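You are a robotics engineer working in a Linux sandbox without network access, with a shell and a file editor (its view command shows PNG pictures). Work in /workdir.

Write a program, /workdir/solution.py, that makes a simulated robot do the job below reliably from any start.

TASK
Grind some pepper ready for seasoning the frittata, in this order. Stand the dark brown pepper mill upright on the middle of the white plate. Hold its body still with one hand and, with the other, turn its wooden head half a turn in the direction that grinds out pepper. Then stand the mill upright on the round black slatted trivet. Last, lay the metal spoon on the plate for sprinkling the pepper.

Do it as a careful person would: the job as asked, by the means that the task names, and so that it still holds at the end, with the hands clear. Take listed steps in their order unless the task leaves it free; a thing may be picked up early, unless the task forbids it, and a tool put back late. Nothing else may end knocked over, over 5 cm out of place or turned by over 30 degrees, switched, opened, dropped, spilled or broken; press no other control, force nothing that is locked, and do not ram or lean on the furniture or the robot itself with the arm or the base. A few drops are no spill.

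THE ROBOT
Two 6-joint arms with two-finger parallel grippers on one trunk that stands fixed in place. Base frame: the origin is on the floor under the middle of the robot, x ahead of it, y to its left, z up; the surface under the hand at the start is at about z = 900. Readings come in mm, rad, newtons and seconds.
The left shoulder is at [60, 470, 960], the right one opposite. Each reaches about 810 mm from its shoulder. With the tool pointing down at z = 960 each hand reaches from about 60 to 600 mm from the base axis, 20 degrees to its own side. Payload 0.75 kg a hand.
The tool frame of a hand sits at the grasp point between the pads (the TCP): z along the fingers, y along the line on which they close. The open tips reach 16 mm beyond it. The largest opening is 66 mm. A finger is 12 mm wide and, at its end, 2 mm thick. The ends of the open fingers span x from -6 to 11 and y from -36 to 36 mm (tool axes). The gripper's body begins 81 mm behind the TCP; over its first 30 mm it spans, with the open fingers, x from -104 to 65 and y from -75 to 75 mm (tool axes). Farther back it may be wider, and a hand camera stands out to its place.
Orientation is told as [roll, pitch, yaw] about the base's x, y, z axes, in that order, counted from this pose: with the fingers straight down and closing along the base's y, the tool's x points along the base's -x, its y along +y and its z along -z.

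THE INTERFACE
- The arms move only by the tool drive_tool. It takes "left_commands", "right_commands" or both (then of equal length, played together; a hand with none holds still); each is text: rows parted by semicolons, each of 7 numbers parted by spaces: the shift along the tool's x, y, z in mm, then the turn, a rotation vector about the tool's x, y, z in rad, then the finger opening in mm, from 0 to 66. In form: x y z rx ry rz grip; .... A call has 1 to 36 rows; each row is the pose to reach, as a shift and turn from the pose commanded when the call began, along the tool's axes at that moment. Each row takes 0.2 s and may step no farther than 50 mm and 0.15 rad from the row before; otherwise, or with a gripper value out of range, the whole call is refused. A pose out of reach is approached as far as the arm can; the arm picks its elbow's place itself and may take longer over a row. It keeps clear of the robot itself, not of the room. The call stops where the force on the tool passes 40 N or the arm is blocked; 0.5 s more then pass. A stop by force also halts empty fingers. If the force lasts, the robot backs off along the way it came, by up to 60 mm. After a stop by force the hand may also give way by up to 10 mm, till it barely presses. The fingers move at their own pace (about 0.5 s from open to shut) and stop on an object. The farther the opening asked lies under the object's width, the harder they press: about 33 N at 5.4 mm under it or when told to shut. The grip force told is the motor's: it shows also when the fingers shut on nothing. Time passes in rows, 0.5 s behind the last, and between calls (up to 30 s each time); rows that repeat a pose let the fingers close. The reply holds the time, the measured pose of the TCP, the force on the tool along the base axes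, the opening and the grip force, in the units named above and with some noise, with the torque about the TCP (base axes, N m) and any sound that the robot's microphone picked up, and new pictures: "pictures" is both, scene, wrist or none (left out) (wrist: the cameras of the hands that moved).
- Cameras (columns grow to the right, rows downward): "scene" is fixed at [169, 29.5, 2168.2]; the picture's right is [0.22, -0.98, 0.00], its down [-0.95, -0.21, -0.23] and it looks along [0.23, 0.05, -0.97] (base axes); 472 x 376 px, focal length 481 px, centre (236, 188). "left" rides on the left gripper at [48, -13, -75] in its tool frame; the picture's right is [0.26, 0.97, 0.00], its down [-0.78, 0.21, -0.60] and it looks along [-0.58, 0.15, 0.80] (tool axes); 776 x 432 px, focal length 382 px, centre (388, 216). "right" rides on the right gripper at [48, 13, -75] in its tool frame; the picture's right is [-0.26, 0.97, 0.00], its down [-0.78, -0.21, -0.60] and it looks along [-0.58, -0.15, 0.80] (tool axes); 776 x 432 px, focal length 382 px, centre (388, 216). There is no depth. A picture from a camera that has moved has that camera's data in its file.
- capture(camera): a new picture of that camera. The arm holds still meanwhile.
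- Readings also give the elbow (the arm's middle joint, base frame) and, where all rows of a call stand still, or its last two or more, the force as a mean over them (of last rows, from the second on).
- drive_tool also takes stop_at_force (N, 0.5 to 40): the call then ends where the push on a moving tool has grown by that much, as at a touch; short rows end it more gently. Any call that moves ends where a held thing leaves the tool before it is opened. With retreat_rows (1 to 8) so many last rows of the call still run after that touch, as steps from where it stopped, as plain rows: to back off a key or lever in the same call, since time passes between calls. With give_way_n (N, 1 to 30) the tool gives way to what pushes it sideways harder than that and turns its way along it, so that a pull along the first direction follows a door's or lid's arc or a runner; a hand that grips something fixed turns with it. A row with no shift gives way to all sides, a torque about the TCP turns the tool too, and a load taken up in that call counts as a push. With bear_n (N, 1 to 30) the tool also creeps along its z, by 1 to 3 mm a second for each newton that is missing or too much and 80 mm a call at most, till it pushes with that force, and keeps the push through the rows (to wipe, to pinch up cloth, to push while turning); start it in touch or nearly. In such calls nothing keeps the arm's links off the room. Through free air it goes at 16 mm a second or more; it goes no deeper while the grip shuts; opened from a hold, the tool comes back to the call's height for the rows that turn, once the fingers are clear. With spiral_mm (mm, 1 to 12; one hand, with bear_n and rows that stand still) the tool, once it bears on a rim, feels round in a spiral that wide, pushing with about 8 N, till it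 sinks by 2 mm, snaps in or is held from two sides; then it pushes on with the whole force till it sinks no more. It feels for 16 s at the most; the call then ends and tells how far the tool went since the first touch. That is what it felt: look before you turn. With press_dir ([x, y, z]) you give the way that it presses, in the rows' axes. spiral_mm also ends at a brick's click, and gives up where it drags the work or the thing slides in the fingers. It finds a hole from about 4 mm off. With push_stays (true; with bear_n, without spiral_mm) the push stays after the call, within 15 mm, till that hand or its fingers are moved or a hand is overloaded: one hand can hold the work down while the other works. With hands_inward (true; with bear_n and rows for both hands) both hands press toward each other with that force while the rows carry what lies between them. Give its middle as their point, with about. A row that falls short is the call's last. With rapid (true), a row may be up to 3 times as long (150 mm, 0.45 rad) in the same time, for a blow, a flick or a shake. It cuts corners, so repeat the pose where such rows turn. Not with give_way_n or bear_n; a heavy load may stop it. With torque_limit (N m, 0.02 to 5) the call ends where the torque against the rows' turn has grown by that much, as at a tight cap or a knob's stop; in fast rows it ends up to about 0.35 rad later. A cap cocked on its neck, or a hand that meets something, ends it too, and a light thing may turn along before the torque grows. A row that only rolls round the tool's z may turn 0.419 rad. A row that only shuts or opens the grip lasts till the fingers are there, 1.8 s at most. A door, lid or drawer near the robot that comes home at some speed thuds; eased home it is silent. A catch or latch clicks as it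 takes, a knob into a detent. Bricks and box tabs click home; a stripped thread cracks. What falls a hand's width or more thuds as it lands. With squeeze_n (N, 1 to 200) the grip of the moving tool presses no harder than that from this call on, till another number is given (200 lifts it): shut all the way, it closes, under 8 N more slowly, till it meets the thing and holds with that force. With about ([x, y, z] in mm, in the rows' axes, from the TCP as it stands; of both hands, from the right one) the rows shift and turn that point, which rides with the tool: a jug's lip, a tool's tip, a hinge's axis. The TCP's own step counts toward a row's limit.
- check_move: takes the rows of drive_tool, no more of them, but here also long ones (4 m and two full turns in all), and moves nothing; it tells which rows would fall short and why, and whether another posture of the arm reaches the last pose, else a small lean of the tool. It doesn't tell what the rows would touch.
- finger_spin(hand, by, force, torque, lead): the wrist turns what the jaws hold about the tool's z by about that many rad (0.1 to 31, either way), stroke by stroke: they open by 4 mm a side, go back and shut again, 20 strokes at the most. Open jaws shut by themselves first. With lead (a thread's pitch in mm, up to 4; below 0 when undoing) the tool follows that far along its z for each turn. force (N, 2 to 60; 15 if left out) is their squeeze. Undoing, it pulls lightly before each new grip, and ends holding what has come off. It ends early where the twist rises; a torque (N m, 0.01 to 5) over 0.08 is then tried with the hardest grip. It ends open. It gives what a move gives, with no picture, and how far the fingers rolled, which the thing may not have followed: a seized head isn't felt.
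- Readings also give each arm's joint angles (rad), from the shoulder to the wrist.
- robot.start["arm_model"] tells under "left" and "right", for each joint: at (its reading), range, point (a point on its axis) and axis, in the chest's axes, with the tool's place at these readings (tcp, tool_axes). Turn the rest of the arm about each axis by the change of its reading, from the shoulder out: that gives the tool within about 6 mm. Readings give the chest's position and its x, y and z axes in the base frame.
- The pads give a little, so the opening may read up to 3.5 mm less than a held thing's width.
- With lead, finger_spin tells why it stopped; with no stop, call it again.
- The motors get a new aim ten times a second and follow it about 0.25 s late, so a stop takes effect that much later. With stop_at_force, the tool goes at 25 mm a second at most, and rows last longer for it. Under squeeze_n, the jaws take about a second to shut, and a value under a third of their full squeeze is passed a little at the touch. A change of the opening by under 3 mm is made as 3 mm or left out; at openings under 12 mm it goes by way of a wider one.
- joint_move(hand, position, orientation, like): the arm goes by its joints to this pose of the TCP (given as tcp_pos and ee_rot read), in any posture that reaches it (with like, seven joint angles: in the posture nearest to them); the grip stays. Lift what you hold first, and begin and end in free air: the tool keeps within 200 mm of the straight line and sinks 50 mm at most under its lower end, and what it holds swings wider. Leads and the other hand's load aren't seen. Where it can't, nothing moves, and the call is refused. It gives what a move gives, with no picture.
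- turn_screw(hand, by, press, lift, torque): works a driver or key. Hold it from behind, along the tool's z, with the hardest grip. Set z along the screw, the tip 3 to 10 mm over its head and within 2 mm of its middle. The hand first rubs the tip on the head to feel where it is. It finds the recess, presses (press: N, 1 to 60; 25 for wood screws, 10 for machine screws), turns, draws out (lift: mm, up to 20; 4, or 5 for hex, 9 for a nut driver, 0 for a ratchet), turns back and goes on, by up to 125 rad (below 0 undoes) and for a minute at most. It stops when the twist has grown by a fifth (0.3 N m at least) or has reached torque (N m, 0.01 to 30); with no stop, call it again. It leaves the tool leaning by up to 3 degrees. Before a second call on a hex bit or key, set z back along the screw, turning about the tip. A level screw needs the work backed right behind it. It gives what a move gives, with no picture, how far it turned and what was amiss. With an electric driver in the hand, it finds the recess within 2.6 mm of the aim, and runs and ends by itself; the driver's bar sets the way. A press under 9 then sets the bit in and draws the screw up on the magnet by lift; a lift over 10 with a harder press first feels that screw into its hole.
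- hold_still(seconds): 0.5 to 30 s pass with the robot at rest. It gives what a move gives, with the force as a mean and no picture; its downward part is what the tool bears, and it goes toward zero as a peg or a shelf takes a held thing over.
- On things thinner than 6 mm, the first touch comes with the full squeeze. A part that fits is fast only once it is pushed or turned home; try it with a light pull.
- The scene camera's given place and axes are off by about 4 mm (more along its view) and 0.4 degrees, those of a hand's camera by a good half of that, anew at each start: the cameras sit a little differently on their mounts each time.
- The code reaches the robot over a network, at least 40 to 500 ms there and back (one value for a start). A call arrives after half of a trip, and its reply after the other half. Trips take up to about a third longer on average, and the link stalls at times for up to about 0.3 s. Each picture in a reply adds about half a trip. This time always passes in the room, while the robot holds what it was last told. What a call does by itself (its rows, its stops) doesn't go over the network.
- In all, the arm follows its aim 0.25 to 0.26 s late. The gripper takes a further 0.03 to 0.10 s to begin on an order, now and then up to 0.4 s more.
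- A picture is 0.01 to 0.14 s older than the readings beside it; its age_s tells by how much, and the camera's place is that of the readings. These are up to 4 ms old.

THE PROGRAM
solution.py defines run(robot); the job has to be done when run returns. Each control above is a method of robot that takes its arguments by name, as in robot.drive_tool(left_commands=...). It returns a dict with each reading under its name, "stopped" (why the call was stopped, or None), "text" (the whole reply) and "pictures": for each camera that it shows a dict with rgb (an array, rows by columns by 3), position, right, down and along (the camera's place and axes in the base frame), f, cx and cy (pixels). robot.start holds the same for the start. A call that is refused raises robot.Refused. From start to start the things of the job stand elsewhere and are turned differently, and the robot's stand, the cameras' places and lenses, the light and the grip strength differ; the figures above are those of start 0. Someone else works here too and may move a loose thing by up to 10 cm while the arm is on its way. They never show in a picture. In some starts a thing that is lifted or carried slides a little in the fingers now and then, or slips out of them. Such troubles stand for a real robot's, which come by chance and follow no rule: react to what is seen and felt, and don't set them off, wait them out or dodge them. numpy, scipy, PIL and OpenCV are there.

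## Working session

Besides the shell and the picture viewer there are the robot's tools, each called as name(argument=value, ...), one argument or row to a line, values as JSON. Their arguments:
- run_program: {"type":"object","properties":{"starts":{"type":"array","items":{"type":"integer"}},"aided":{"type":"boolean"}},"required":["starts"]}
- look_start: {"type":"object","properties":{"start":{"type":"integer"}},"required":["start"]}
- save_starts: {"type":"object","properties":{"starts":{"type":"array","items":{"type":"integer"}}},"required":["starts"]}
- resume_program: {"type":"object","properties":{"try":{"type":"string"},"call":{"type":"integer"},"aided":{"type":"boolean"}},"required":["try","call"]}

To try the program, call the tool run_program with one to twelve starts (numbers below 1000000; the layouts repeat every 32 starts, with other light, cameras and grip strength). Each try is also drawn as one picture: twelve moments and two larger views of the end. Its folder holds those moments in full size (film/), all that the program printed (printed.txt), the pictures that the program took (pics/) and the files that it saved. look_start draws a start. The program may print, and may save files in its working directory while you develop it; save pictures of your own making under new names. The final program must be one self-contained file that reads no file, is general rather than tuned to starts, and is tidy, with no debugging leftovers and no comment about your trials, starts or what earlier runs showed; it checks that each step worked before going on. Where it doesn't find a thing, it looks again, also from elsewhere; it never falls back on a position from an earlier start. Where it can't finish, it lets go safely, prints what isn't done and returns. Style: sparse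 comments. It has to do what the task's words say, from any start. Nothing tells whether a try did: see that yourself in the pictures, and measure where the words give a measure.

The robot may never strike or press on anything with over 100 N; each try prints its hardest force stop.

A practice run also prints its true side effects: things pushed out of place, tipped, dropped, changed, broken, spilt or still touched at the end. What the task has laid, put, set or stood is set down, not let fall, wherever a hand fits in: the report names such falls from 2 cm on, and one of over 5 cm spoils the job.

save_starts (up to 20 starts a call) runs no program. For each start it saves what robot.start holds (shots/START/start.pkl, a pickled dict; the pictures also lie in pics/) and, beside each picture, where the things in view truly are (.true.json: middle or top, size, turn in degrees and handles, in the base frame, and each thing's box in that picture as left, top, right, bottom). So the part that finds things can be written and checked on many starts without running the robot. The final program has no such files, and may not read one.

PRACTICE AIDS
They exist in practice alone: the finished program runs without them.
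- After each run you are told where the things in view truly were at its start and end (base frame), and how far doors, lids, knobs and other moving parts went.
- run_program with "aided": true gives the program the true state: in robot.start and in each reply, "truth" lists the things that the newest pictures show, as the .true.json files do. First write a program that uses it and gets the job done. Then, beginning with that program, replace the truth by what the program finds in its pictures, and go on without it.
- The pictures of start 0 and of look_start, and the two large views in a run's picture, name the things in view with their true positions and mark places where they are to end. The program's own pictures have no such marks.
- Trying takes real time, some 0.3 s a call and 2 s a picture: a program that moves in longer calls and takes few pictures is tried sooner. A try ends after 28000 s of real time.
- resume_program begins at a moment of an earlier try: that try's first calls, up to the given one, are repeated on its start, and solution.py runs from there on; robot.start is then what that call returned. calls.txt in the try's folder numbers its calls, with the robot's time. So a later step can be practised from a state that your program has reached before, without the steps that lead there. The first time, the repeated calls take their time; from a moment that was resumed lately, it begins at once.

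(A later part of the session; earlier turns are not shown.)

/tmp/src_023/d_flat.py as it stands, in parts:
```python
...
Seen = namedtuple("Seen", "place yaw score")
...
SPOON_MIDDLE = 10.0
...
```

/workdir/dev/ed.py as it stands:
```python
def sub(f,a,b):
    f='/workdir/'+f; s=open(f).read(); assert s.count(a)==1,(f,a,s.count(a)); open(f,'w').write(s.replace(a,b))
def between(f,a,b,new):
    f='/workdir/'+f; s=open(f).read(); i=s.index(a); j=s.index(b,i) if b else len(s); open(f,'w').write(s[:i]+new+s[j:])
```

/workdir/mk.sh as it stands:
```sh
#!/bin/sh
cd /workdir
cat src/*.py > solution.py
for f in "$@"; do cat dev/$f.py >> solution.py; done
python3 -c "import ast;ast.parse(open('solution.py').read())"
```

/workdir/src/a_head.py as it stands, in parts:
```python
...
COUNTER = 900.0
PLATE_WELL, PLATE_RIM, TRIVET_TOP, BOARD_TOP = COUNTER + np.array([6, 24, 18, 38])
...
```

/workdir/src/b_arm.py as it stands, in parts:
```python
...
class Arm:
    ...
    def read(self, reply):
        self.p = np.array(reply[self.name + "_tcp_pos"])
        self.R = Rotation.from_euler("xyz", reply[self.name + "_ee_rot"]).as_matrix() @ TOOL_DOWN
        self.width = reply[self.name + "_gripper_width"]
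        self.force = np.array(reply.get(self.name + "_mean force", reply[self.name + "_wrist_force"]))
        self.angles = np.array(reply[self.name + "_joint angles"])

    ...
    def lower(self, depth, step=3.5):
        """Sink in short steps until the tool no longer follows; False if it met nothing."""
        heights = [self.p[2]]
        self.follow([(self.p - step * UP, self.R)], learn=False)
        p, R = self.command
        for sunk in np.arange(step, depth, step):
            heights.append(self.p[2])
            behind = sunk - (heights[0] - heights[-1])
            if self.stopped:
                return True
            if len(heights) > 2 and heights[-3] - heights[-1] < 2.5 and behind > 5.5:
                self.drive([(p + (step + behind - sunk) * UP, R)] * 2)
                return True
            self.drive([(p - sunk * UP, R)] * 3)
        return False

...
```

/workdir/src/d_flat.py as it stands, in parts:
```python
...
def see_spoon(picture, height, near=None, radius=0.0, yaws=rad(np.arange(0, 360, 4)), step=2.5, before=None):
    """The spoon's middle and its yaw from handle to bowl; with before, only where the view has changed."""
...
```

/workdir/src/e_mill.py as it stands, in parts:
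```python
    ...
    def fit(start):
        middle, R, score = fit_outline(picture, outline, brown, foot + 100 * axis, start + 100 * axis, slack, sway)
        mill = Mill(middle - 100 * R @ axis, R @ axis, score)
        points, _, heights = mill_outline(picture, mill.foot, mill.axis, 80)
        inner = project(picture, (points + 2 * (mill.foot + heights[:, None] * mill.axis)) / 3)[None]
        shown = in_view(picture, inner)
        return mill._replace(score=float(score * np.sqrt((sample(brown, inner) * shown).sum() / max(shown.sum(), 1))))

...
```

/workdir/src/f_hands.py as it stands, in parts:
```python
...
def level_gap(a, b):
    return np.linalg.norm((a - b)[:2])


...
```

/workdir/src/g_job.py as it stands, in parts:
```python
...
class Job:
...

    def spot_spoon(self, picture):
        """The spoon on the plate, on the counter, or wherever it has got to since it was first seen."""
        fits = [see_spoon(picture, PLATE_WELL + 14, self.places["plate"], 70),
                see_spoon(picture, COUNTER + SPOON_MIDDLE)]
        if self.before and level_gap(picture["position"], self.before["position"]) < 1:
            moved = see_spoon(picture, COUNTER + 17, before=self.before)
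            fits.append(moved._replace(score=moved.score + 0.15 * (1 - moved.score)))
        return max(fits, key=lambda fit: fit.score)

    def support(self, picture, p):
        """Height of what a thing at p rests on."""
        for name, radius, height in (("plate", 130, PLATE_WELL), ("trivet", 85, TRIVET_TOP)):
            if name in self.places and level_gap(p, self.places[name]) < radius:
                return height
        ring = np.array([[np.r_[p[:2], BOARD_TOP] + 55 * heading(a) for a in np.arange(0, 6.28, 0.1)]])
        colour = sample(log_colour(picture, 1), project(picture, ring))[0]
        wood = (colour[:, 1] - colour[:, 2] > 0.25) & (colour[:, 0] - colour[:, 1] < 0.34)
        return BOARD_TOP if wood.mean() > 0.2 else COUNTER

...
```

View /workdir/view/a.png

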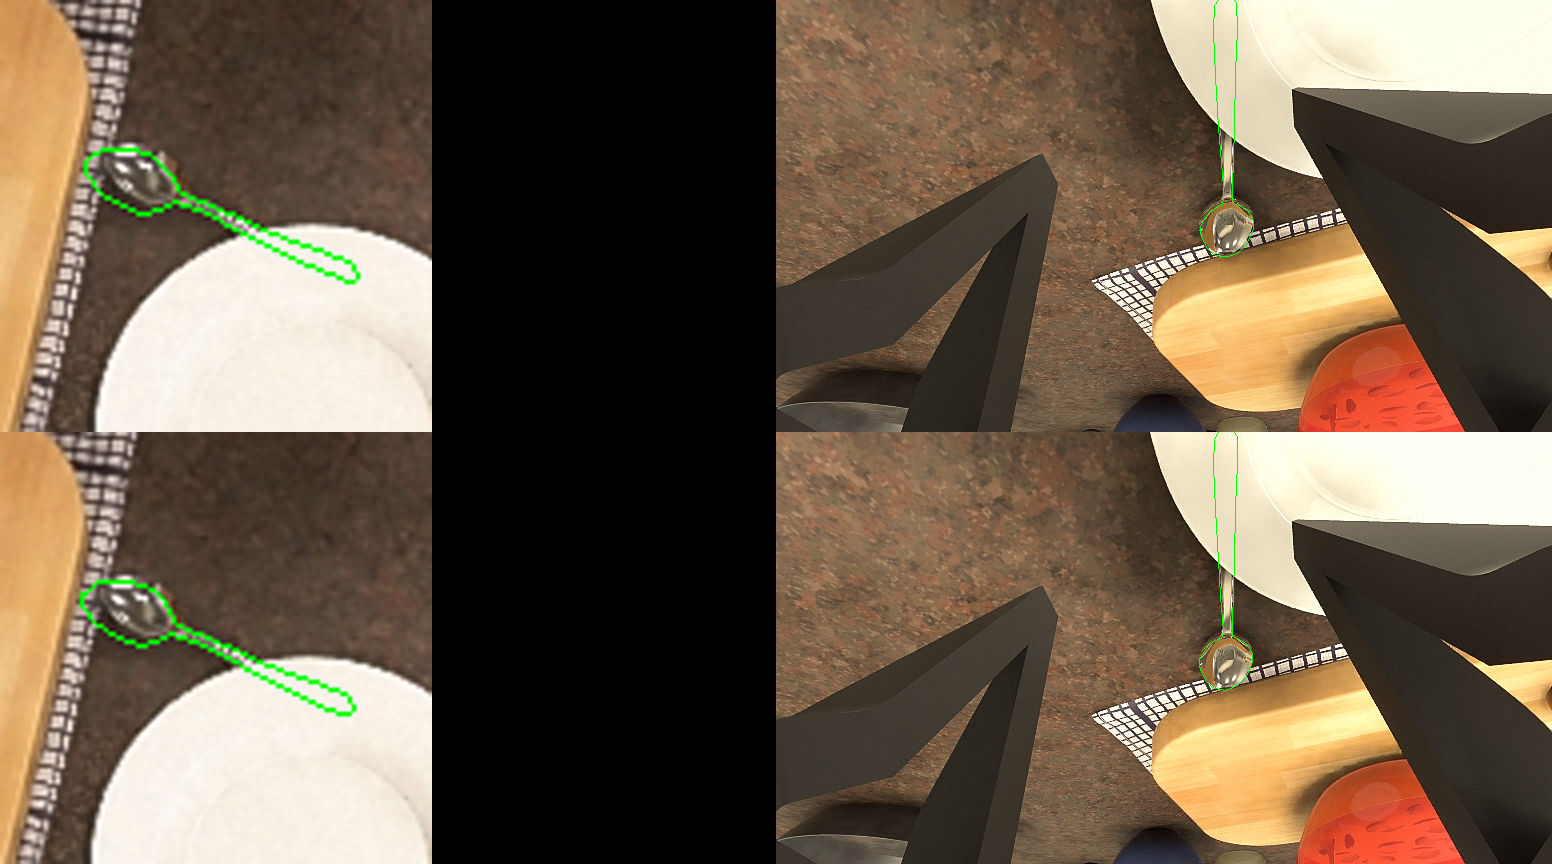

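```bash
cd /workdir && cat > /tmp/e6.py <<'E'
exec(open('dev/ed.py').read())
sub('src/b_arm.py','''            if len(heights) > 2 and heights[-3] - heights[-1] < 2.5 and behind > 5.5:
''','''            stalled = len(heights) > 2 and heights[-3] - heights[-1] < 2.5 and behind > 5.5
            if stalled or (self.force[2] > 20 and heights[-2] - heights[-1] < 1):
''')
between('src/g_job.py','    def spot_spoon(','    def support(','''    def spot_spoon(self, picture):
        """The spoon on the plate, on the counter, or wherever it has got to since it was first seen."""
        plate = self.places["plate"]
        fits = [see_spoon(picture, PLATE_WELL + 14, plate, 70), see_spoon(picture, COUNTER + SPOON_MIDDLE)]
        if self.before:
            if level_gap(picture["position"], self.before["position"]) < 1:
                moved = see_spoon(picture, COUNTER + 17, before=self.before)
                fits.append(moved._replace(score=0.15 + 0.85 * moved.score))
            first = self.places["free"]
            fits = [fit for fit in fits if fit.score > 0
                    and level_gap(first, fit.place) + level_gap(fit.place, plate) < level_gap(first, plate) + 280]
        return max(fits, key=lambda fit: fit.score, default=Seen(None, 0.0))

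''')
E
python3 /tmp/e6.py; ./mk.sh hook x_tuck
```

```text
(no output)
```

run_program(
  starts=[3,14,18,27],
  aided=true,
)

```text
start 3: the program ran to its end; ended at 225 s after 123 calls; force stops 0; side effects: none; picture: runs/039_start3/film.png
truly, at the start (base frame, mm): pepper mill middle [592.0, -132.0, 1001.0], turned -90.0 degrees; dinner plate middle [358.0, -212.0, 912.0], turned 90.0 degrees; pepper mill head middle [592.0, -132.0, 1090.0], turned to 0.0 degrees (shut 0.0, open 360.0); trivet top [450.0, 115.0, 918.0], turned -176.0 degrees; spoon middle [362.0, -430.0, 909.0], turned -19.0 degrees; oven temperature dial middle [219.0, 330.0, 796.0], turned to 0.0 degrees (shut 0.0, open 260.0); salt mill head middle [630.0, -710.0, 1052.0], turned to 0.0 degrees (shut 0.0, open 360.0); oven mode dial middle [219.0, 670.0, 796.0], turned to 0.0 degrees (shut 0.0, open 270.0); table fork middle [679.0, -348.0, 1028.0], turned 63.0 degrees; courgette slice middle [638.0, -253.0, 984.0], turned -23.0 degrees; courgette slice middle [664.0, -283.0, 984.0], turned 156.0 degrees; pepper mill nut middle [592.0, -132.0, 1122.0], turned to 0.0 degrees (shut 0.0, open 180.0); front middle burner cap middle [675.0, 550.0, 924.0], turned -90.0 degrees
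truly, at the end (base frame, mm): pepper mill middle [592.0, -132.0, 1001.0], turned -90.0 degrees; dinner plate middle [353.0, -207.0, 912.0], turned 89.0 degrees; pepper mill head middle [592.0, -132.0, 1090.0], turned to -0.0 degrees (shut 0.0, open 360.0); trivet top [450.0, 115.0, 918.0], turned -176.0 degrees; spoon middle [347.0, -213.0, 921.0], turned 39.0 degrees; oven temperature dial middle [219.0, 330.0, 796.0], turned to 0.0 degrees (shut 0.0, open 260.0); oven mode dial middle [219.0, 670.0, 796.0], turned to 0.0 degrees (shut 0.0, open 270.0); salt mill head middle [630.0, -710.0, 1052.0], turned to 0.0 degrees (shut 0.0, open 360.0); table fork middle [679.0, -348.0, 1028.0], turned 63.0 degrees; front middle burner cap middle [675.0, 550.0, 924.0], turned -90.0 degrees
truly, parts that move: pepper mill head turns from 0 (shut) to 360 (open) degrees: 0 at the start, 0 to 0 on the way, -0 at the end; oven temperature dial turns from 0 (shut) to 260 (open) degrees: 0 at the start, 0 to 0 on the way, 0 at the end; salt mill head turns from 0 (shut) to 360 (open) degrees: 0 at the start, 0 to 0 on the way, 0 at the end; oven mode dial turns from 0 (shut) to 270 (open) degrees: 0 at the start, 0 to 0 on the way, 0 at the end; pepper mill nut turns from 0 (shut) to 180 (open) degrees: 0 at the start, 0 to 0 on the way, 0 at the end; top drawer unit drawer slides from 0 (shut) to 475 (open) mm: 0 at the start, 0 to 0 on the way, 0 at the end; second drawer unit drawer slides from 0 (shut) to 475 (open) mm: 0 at the start, 0 to 0 on the way, 0 at the end
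Setback: the right arm stopped: stopped in row 7 (right hand): the held thing left the tool; the commanded pose is now the measured one.
True True

start 14: the program ran to its end; ended at 138 s after 89 calls; force stops 1, the hardest at 43 N; side effects: none; picture: runs/039_start14/film.png
truly, at the start (base frame, mm): pepper mill middle [592.0, -132.0, 1001.0], turned -90.0 degrees; dinner plate middle [385.0, -150.0, 912.0], turned -90.0 degrees; pepper mill head middle [592.0, -132.0, 1090.0], turned to 0.0 degrees (shut 0.0, open 360.0); trivet top [438.0, 176.0, 918.0], turned 103.0 degrees; spoon middle [309.0, -380.0, 909.0], turned 47.0 degrees; oven temperature dial middle [219.0, 330.0, 796.0], turned to 0.0 degrees (shut 0.0, open 260.0); trivet middle [438.0, 176.0, 909.0], turned 103.0 degrees; salt mill head middle [630.0, -710.0, 1052.0], turned to 0.0 degrees (shut 0.0, open 360.0); table fork middle [679.0, -348.0, 1028.0], turned 63.0 degrees; courgette slice middle [638.0, -253.0, 984.0], turned -23.0 degrees; courgette slice middle [664.0, -283.0, 984.0], turned 156.0 degrees; pepper mill nut middle [592.0, -132.0, 1122.0], turned to 0.0 degrees (shut 0.0, open 180.0); front middle burner cap middle [675.0, 550.0, 924.0], turned -90.0 degrees
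truly, at the end (base frame, mm): pepper mill middle [592.0, -132.0, 1001.0], turned -90.0 degrees; dinner plate middle [385.0, -150.0, 912.0], turned -90.0 degrees; pepper mill head middle [592.0, -132.0, 1090.0], turned to 0.0 degrees (shut 0.0, open 360.0); trivet top [438.0, 176.0, 918.0], turned 103.0 degrees; spoon middle [393.0, -143.0, 921.0], turned 50.0 degrees; oven temperature dial middle [219.0, 330.0, 796.0], turned to 0.0 degrees (shut 0.0, open 260.0); trivet middle [438.0, 176.0, 909.0], turned 103.0 degrees; salt mill head middle [630.0, -710.0, 1052.0], turned to 0.0 degrees (shut 0.0, open 360.0); table fork middle [679.0, -348.0, 1028.0], turned 63.0 degrees
truly, parts that move: pepper mill head turns from 0 (shut) to 360 (open) degrees: 0 at the start, 0 to 0 on the way, 0 at the end; oven temperature dial turns from 0 (shut) to 260 (open) degrees: 0 at the start, 0 to 0 on the way, 0 at the end; salt mill head turns from 0 (shut) to 360 (open) degrees: 0 at the start, 0 to 0 on the way, 0 at the end; pepper mill nut turns from 0 (shut) to 180 (open) degrees: 0 at the start, 0 to 0 on the way, 0 at the end; top drawer unit drawer slides from 0 (shut) to 475 (open) mm: 0 at the start, 0 to 0 on the way, 0 at the end; second drawer unit drawer slides from 0 (shut) to 475 (open) mm: 0 at the start, 0 to 0 on the way, 0 at the end; back left burner knob turns from 0 (shut) to 180 (open) degrees: 0 at the start, 0 to 0 on the way, 0 at the end
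True True

start 18: the program ran to its end; ended at 113 s after 71 calls; force stops 0; side effects: none; picture: runs/039_start18/film.png
truly, at the start (base frame, mm): pepper mill middle [592.0, 168.0, 1001.0], turned -90.0 degrees; dinner plate middle [366.0, 132.0, 912.0], turned -94.0 degrees; pepper mill head middle [592.0, 168.0, 1090.0], turned to 0.0 degrees (shut 0.0, open 360.0); trivet top [319.0, 438.0, 918.0], turned -83.0 degrees; spoon middle [366.0, -132.0, 909.0], turned 71.0 degrees; trivet middle [319.0, 438.0, 909.0], turned -83.0 degrees; salt mill nut middle [630.0, -410.0, 1084.0], turned to 0.0 degrees (shut 0.0, open 180.0); salt mill head middle [630.0, -410.0, 1052.0], turned to 0.0 degrees (shut 0.0, open 360.0); back left burner knob middle [598.0, 408.0, 917.0], turned to 0.0 degrees (shut 0.0, open 180.0); salt mill middle [630.0, -410.0, 963.0], turned -90.0 degrees; oven temperature dial middle [219.0, 630.0, 796.0], turned to 0.0 degrees (shut 0.0, open 260.0); pepper mill nut middle [592.0, 168.0, 1122.0], turned to 0.0 degrees (shut 0.0, open 180.0); front left burner knob middle [658.0, 408.0, 917.0], turned to 0.0 degrees (shut 0.0, open 180.0)
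truly, at the end (base frame, mm): pepper mill middle [592.0, 168.0, 1001.0], turned -90.0 degrees; dinner plate middle [366.0, 133.0, 912.0], turned -93.0 degrees; pepper mill head middle [592.0, 168.0, 1090.0], turned to 0.0 degrees (shut 0.0, open 360.0); trivet top [319.0, 438.0, 918.0], turned -83.0 degrees; spoon middle [368.0, 124.0, 920.0], turned 62.0 degrees; trivet middle [319.0, 438.0, 909.0], turned -83.0 degrees; salt mill nut middle [630.0, -410.0, 1084.0], turned to 0.0 degrees (shut 0.0, open 180.0); salt mill head middle [630.0, -410.0, 1052.0], turned to 0.0 degrees (shut 0.0, open 360.0); back left burner knob middle [598.0, 408.0, 917.0], turned to 0.0 degrees (shut 0.0, open 180.0); oven temperature dial middle [219.0, 630.0, 796.0], turned to 0.0 degrees (shut 0.0, open 260.0); salt mill middle [630.0, -410.0, 963.0], turned -90.0 degrees; pepper mill nut middle [592.0, 168.0, 1122.0], turned to 0.0 degrees (shut 0.0, open 180.0); front left burner knob middle [658.0, 408.0, 917.0], turned to 0.0 degrees (shut 0.0, open 180.0)
truly, parts that move: pepper mill head turns from 0 (shut) to 360 (open) degrees: 0 at the start, 0 to 0 on the way, 0 at the end; salt mill nut turns from 0 (shut) to 180 (open) degrees: 0 at the start, 0 to 0 on the way, 0 at the end; salt mill head turns from 0 (shut) to 360 (open) degrees: 0 at the start, 0 to 0 on the way, 0 at the end; back left burner knob turns from 0 (shut) to 180 (open) degrees: 0 at the start, 0 to 0 on the way, 0 at the end; oven temperature dial turns from 0 (shut) to 260 (open) degrees: 0 at the start, 0 to 0 on the way, 0 at the end; pepper mill nut turns from 0 (shut) to 180 (open) degrees: 0 at the start, 0 to 0 on the way, 0 at the end; front left burner knob turns from 0 (shut) to 180 (open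) degrees: 0 at the start, 0 to 0 on the way, 0 at the end; top drawer unit drawer slides from 0 (shut) to 475 (open) mm: 0 at the start, 0 to 0 on the way, 0 at the end
Setback: the spoon is not where it was.
True True

start 27: the program ran to its end; ended at 198 s after 126 calls; force stops 0; side effects: none; picture: runs/039_start27/film.png
truly, at the start (base frame, mm): pepper mill middle [592.0, 68.0, 1001.0], turned -90.0 degrees; dinner plate middle [363.0, 39.0, 912.0], turned -5.0 degrees; pepper mill head middle [592.0, 68.0, 1090.0], turned to 0.0 degrees (shut 0.0, open 360.0); trivet top [348.0, 391.0, 918.0], turned 51.0 degrees; spoon middle [388.0, -230.0, 909.0], turned -73.0 degrees; trivet middle [348.0, 391.0, 909.0], turned 51.0 degrees; salt mill head middle [630.0, -510.0, 1052.0], turned to 0.0 degrees (shut 0.0, open 360.0); oven temperature dial middle [219.0, 530.0, 796.0], turned to 0.0 degrees (shut 0.0, open 260.0); salt mill middle [630.0, -510.0, 963.0], turned -90.0 degrees; back left burner knob middle [598.0, 308.0, 917.0], turned to 0.0 degrees (shut 0.0, open 180.0)
truly, at the end (base frame, mm): pepper mill middle [592.0, 68.0, 1001.0], turned -90.0 degrees; dinner plate middle [365.0, 51.0, 912.0], turned -5.0 degrees; pepper mill head middle [592.0, 68.0, 1090.0], turned to 0.0 degrees (shut 0.0, open 360.0); trivet top [348.0, 391.0, 918.0], turned 51.0 degrees; spoon middle [351.0, 47.0, 921.0], turned -133.0 degrees; trivet middle [348.0, 391.0, 909.0], turned 51.0 degrees; salt mill nut middle [630.0, -510.0, 1084.0], turned to 0.0 degrees (shut 0.0, open 180.0); salt mill head middle [630.0, -510.0, 1052.0], turned to 0.0 degrees (shut 0.0, open 360.0); oven temperature dial middle [219.0, 530.0, 796.0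], turned to 0.0 degrees (shut 0.0, open 260.0); salt mill middle [630.0, -510.0, 963.0], turned -90.0 degrees; back left burner knob middle [598.0, 308.0, 917.0], turned to 0.0 degrees (shut 0.0, open 180.0)
truly, parts that move: pepper mill head turns from 0 (shut) to 360 (open) degrees: 0 at the start, 0 to 0 on the way, 0 at the end; salt mill head turns from 0 (shut) to 360 (open) degrees: 0 at the start, 0 to 0 on the way, 0 at the end; oven temperature dial turns from 0 (shut) to 260 (open) degrees: 0 at the start, 0 to 0 on the way, 0 at the end; back left burner knob turns from 0 (shut) to 180 (open) degrees: 0 at the start, 0 to 0 on the way, 0 at the end; top drawer unit drawer slides from 0 (shut) to 475 (open) mm: 0 at the start, 0 to 0 on the way, 0 at the end; pepper mill nut turns from 0 (shut) to 180 (open) degrees: 0 at the start, 0 to 0 on the way, 0 at the end; second drawer unit drawer slides from 0 (shut) to 475 (open) mm: 0 at the start, 0 to 0 on the way, 0 at the end; salt mill nut turns from 0 (shut) to 180 (open) degrees: 0 at the start, 0 to 0 on the way, 0 at the end
True True
```

```bash
cd /workdir && cat mk.sh && wc -l src/*.py && cat src/a_head.py src/b_arm.py
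```

```text
#!/bin/sh
cd /workdir
cat src/*.py > solution.py
for f in "$@"; do cat dev/$f.py >> solution.py; done
python3 -c "import ast;ast.parse(open('solution.py').read())"
   54 src/a_head.py
  227 src/b_arm.py
  101 src/c_pictures.py
  148 src/d_flat.py
  128 src/e_mill.py
  219 src/f_hands.py
  254 src/g_job.py
 1131 total
"""Grind pepper over the plate, park the mill on the trivet, lay the spoon on the plate.

Units are mm and rad in the robot's base frame.
"""
from collections import namedtuple

import cv2
import numpy as np
from scipy import ndimage
from scipy.spatial.transform import Rotation

rad = np.radians
UP = np.array([0.0, 0.0, 1.0])
TOOL_DOWN = np.diag([-1.0, 1.0, -1.0])
OPEN = 66.0
COUNTER = 900.0
PLATE_WELL, PLATE_RIM, TRIVET_TOP, BOARD_TOP = COUNTER + np.array([6, 24, 18, 38])
PLATE_RADIUS = 134.0
COUNTER_HUE = np.array([0.2, 0.17])  # log of red over green, and of green over blue
HALF_TURN = rad(186)
STRETCH = 0.935  # a straighter arm reads its own friction as a collision
WRIST_BEND, WRIST_ROLL, REACH = rad(121), rad(165), 760.0
WORKTOP = np.array([[240.0, -640.0], [720.0, 680.0]])


class Failed(Exception):
    """A step could not be done."""


def turn(vector):
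    return cv2.Rodrigues(np.asarray(vector, float))[0]


def rotvec(matrix):
    return Rotation.from_matrix(matrix).as_rotvec()


def unit(v):
    return v / np.linalg.norm(v, axis=-1, keepdims=True)


def heading(angle):
    return np.array([np.cos(angle), np.sin(angle), 0.0])


def wrap(angle):
    return (angle + np.pi) % (2 * np.pi) - np.pi


def aim(yaw, lean, roll=0.0):
    """Tool axes with the fingers leaning from straight down toward the heading yaw."""
    return turn([0, 0, yaw]) @ turn([0, -lean, 0]) @ TOOL_DOWN @ turn([0, 0, roll])


# ---------------------------------------------------------------- arms

class Arm:
    """One arm, moved along paths with its joints' friction allowed for."""

    def __init__(self, robot, name):
        self.robot, self.name, self.look = robot, name, Camera(robot, name).look
        model = robot.start["arm_model"][name]
        points = np.array(model["point"] + [model["tcp"]])[[1, 3, 5, 7]]
        self.shoulder = points[0] + robot.start["chest position"]
        self.upper, self.fore, self.hand = np.linalg.norm(np.diff(points, axis=0), axis=1)
        self.opening, self.stopped, self.laden = OPEN, None, False
        self.learnt = np.zeros((2, 4))
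        self.home = self.shoulder + [235, 0, 230]
        self.read(robot.start)
        self.resync()

    def read(self, reply):
        self.p = np.array(reply[self.name + "_tcp_pos"])
        self.R = Rotation.from_euler("xyz", reply[self.name + "_ee_rot"]).as_matrix() @ TOOL_DOWN
        self.width = reply[self.name + "_gripper_width"]
        self.force = np.array(reply.get(self.name + "_mean force", reply[self.name + "_wrist_force"]))
        self.angles = np.array(reply[self.name + "_joint angles"])

    def bearing(self, p):
        return np.arctan2(p[1] - self.shoulder[1], p[0] - self.shoulder[0])

    def distance(self, p):
        return np.linalg.norm((p - self.shoulder)[:2])

    def stretch(self, p, R):
        """How far the wrist is from the shoulder, as a share of the straight arm."""
        return np.linalg.norm(p - self.hand * R[:, 2] - self.shoulder) / (self.upper + self.fore)

    def joints(self, p, R):
        """Base, shoulder, elbow and wrist angles of a pose, and the tool's remaining turn."""
        wrist = p - self.hand * R[:, 2] - self.shoulder
        base, out = np.arctan2(wrist[1], wrist[0]), np.hypot(wrist[0], wrist[1])
        a, b = self.upper, self.fore
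        elbow = np.arccos(np.clip((wrist @ wrist - a * a - b * b) / (2 * a * b), -1, np.cos(rad(8))))
        shoulder = np.arctan2(out, wrist[2]) - np.arctan2(b * np.sin(elbow), a + b * np.cos(elbow))
        lean = np.arctan2(R[:, 2] @ heading(base), -R[2, 2])
        return np.array([base, shoulder, elbow, np.pi - lean - shoulder - elbow]), aim(base, lean).T @ R

    def strain(self, p, R):
        """What a pose takes of the arm's length, the wrist's bend and its roll; up to 1 is easy."""
        q, rest = self.joints(p, R)
        forearm = np.sin(q[1] + q[2]) * heading(q[0]) + np.cos(q[1] + q[2]) * UP
        return np.array([self.stretch(p, R) / STRETCH, np.arccos(forearm @ R[:, 2]) / WRIST_BEND,
                         abs(rotvec(rest)[2]) / WRIST_ROLL])

    def eased(self, p, R):
        """The pose with fingers that point down leaning out as far as the arm needs."""
        while R[2, 2] < -0.8 and self.strain(p, R)[:2].max() > 1.015:
            R = turn(rad(1) * np.cross(heading(self.bearing(p)), UP)) @ R
        return p, R

    def pose(self, q, rest):
        R = aim(q[0], np.pi - q[1:].sum()) @ rest
        p = self.shoulder + self.hand * R[:, 2]
        for length, angle in ((self.upper, q[1]), (self.fore, q[1] + q[2])):
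            p = p + length * (np.sin(angle) * heading(q[0]) + np.cos(angle) * UP)
        return p, R

    def lag(self, q):
        """Reading minus command of each joint while it falls (row 0) and rises (row 1)."""
        out = self.upper * np.sin(q[1]) + self.fore * np.sin(q[1] + q[2])
        usual = [[0.25, 0.1 + 0.0050 * out, 0.9, 0.5], [-0.25, -0.2 + 0.0008 * out, -0.3, -0.15]]
        return rad(usual) + self.learnt

    def at_ease(self):
        """The command under which the arm stays where it is without pushing."""
        q, rest = self.joints(self.p, self.R)
        return self.pose(q - self.lag(q).mean(0), rest)

    def in_plane(self, p, R):
        """Near a straight wrist, fingers a little off the arm's plane would roll the forearm over."""
        normal = heading(self.bearing(p) + np.pi / 2)
        off = np.arcsin(normal @ R[:, 2])
        if abs(off) < rad(3) and abs(self.joints(p, R)[0][3]) < rad(20):
            R = turn(off * unit(np.cross(normal, R[:, 2]))) @ R
        return p, R

    def resync(self):
        """Make the commanded pose a known one, and unroll the forearm where the hand has room for it."""
        self.command = p, R = self.in_plane(*self.at_ease())
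        like = self.angles.copy()
        if abs(like[5]) < 0.1 or p[2] > COUNTER + 220:
            like[4:] = 0.0, like[5] * np.cos(like[4]), wrap(like[6] + like[4])
        angles = Rotation.from_matrix(R @ TOOL_DOWN).as_euler("xyz")
        try:
            self.read(self.robot.joint_move(hand=self.name, position=p.tolist(), orientation=angles.tolist(),
                                            like=like.tolist()))
        except self.robot.Refused:
            self.command = self.p, self.R

    def relax(self):
        self.drive([self.at_ease()] * 2)

    def drive(self, poses, **options):
        """Send commanded poses as they are."""
        rows = []
        for p, R in (self.in_plane(*pose) for pose in poses):
            p0, R0 = rows[-1] if rows else self.command
            swing = rotvec(R @ R0.T)
            n = int(max(np.linalg.norm(p - p0) / 48, np.linalg.norm(swing) / 0.14)) + 1
            rows += [(p0 + (p - p0) * t, turn(swing * t) @ R0) for t in np.arange(1, n + 1) / n]
        for i in range(0, len(rows), 36):
            part = rows[i:i + 36]
            p0, R0 = self.command
            text = "; ".join(" ".join(f"{v:.4f}" for v in (*R0.T @ (p - p0), *rotvec(R0.T @ R), self.opening))
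                             for p, R in part)
            reply = self.robot.drive_tool(**{self.name + "_commands": text}, **options)
            self.read(reply)
            self.command, self.stopped = part[-1], reply["stopped"]
            if self.stopped or any("out of reach" in key for key in reply):
                self.resync()
                return False
        return True

    def follow(self, poses, learn=True):
        """Take the tool through these poses; False if it was stopped."""
        at = self.joints(self.p, self.R)[0]
        lag = at - self.joints(*self.command)[0]
        run = np.zeros(4)
        commands = []
        for p, R in poses:
            q, rest = self.joints(p, R)
            moving = abs(q - at) > rad(0.06)
            step = np.where(moving, q - at, 0)
            run = np.where(step * run < 0, step, run + step)
            at = at + step
            limits = self.lag(q)
            lag = np.where(run == 0, lag, np.where(run > 0, limits[1], limits[0]))
            commands.append(self.pose(q - lag, rest))
        done = self.drive(commands + commands[-1:] * 2)
        if done and learn:
            miss = np.clip(self.joints(self.p, self.R)[0] - q, -rad(0.6), rad(0.6))
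            for j in np.flatnonzero(abs(run) > rad(0.5)):
                self.learnt[int(run[j] > 0), j] += 0.7 * miss[j]
            self.learnt = np.clip(self.learnt, -rad(1.2), rad(1.2))
        return done

    def line(self, p, R, step=25.0):
        """Poses along a straight line, the tool turning with the arm's own plane."""
        (q0, rest0), (q1, rest1) = self.joints(self.p, self.R), self.joints(p, R)
        lean0, lean1 = np.pi - q0[1:].sum(), np.pi - q1[1:].sum()
        yaw0, yaw1 = q0[0] - self.bearing(self.p), q1[0] - self.bearing(p)
        spin = rotvec(rest0.T @ rest1)
        swing = abs(lean1 - lean0) + np.linalg.norm(spin) + abs(q1[0] - q0[0])
        n = int(max(np.linalg.norm(p - self.p) / step, swing / 0.11)) + 1
        poses = []
        for t in np.arange(1, n + 1) / n:
            point = self.p + (p - self.p) * t
            yaw = self.bearing(point) + yaw0 + (yaw1 - yaw0) * t
            poses.append(self.eased(point, aim(yaw, lean0 + (lean1 - lean0) * t) @ rest0 @ turn(spin * t)))
        return poses

    def move(self, p, R, step=25.0):
        for _ in range(4):
            if self.follow(self.line(p, R, step)):
                return
            if self.stopped:
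                raise Failed(f"the {self.name} arm stopped: {self.stopped}")
        if np.linalg.norm(p - self.p) > 10:
            raise Failed(f"the {self.name} arm cannot reach that far")

    def lower(self, depth, step=3.5):
        """Sink in short steps until the tool no longer follows; False if it met nothing."""
        heights = [self.p[2]]
        self.follow([(self.p - step * UP, self.R)], learn=False)
        p, R = self.command
        for sunk in np.arange(step, depth, step):
            heights.append(self.p[2])
            behind = sunk - (heights[0] - heights[-1])
            if self.stopped:
                return True
            stalled = len(heights) > 2 and heights[-3] - heights[-1] < 2.5 and behind > 5.5
            if stalled or (self.force[2] > 20 and heights[-2] - heights[-1] < 1):
                self.drive([(p + (step + behind - sunk) * UP, R)] * 2)
                return True
            self.drive([(p - sunk * UP, R)] * 3)
        return False

    def lean_for(self, poses_at, least, most):
        """The smallest lean at which all the poses are within easy reach."""
        leans = np.arange(least, most, rad(1))
        return next((a for a in leans if max(self.stretch(*pose) for pose in poses_at(a)) < STRETCH), most)

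    def steepest(self, p):
        """The largest lean at p that keeps the wrist well in front of the shoulder."""
        return np.arcsin(np.clip((self.distance(p) - 110) / self.hand, 0, 1))

    def withdraw(self):
        """Draw the fingers back from whatever stands between them."""
        for most in (0, 25):
            q, rest = self.joints(self.p, self.R)
            lean, out = np.pi - q[1:].sum(), heading(q[0])
            p = self.p - 35 * self.R[:, 2] + 12 * abs(np.sin(lean)) * UP - 12 * np.sin(lean) * out
            p = p - out * np.clip(700 * (self.stretch(p, self.R) - STRETCH), 0, most)
            self.move(p, aim(q[0], min(lean, self.steepest(p))) @ rest, step=12)

    def parked(self):
        return np.linalg.norm(self.p - self.home) < 60

    def park(self):
        """Rise over everything on the counter, then go home."""
        if not self.parked():
            q, rest = self.joints(self.p, self.R)
            over = np.r_[(0.65 * self.p + 0.35 * self.home)[:2], self.home[2] - 30]
            self.move(over, aim(self.bearing(over), min(np.pi - q[1:].sum(), self.steepest(over))) @ rest, step=30)
            self.swing(0)

    def swing(self, angle):
        """Go to the home pose, turned outward about the shoulder by this angle."""
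        yaw = angle * np.sign(self.shoulder[1])
        self.move(self.shoulder + turn([0, 0, yaw]) @ (self.home - self.shoulder), aim(yaw, 0), step=40)

    def grip(self, squeeze=200):
        self.opening = 0.0
        self.drive([self.command] * 6, squeeze_n=squeeze)

    def release(self, opening=OPEN):
        self.opening, self.laden = opening, False
        self.drive([self.command] * 4)
```

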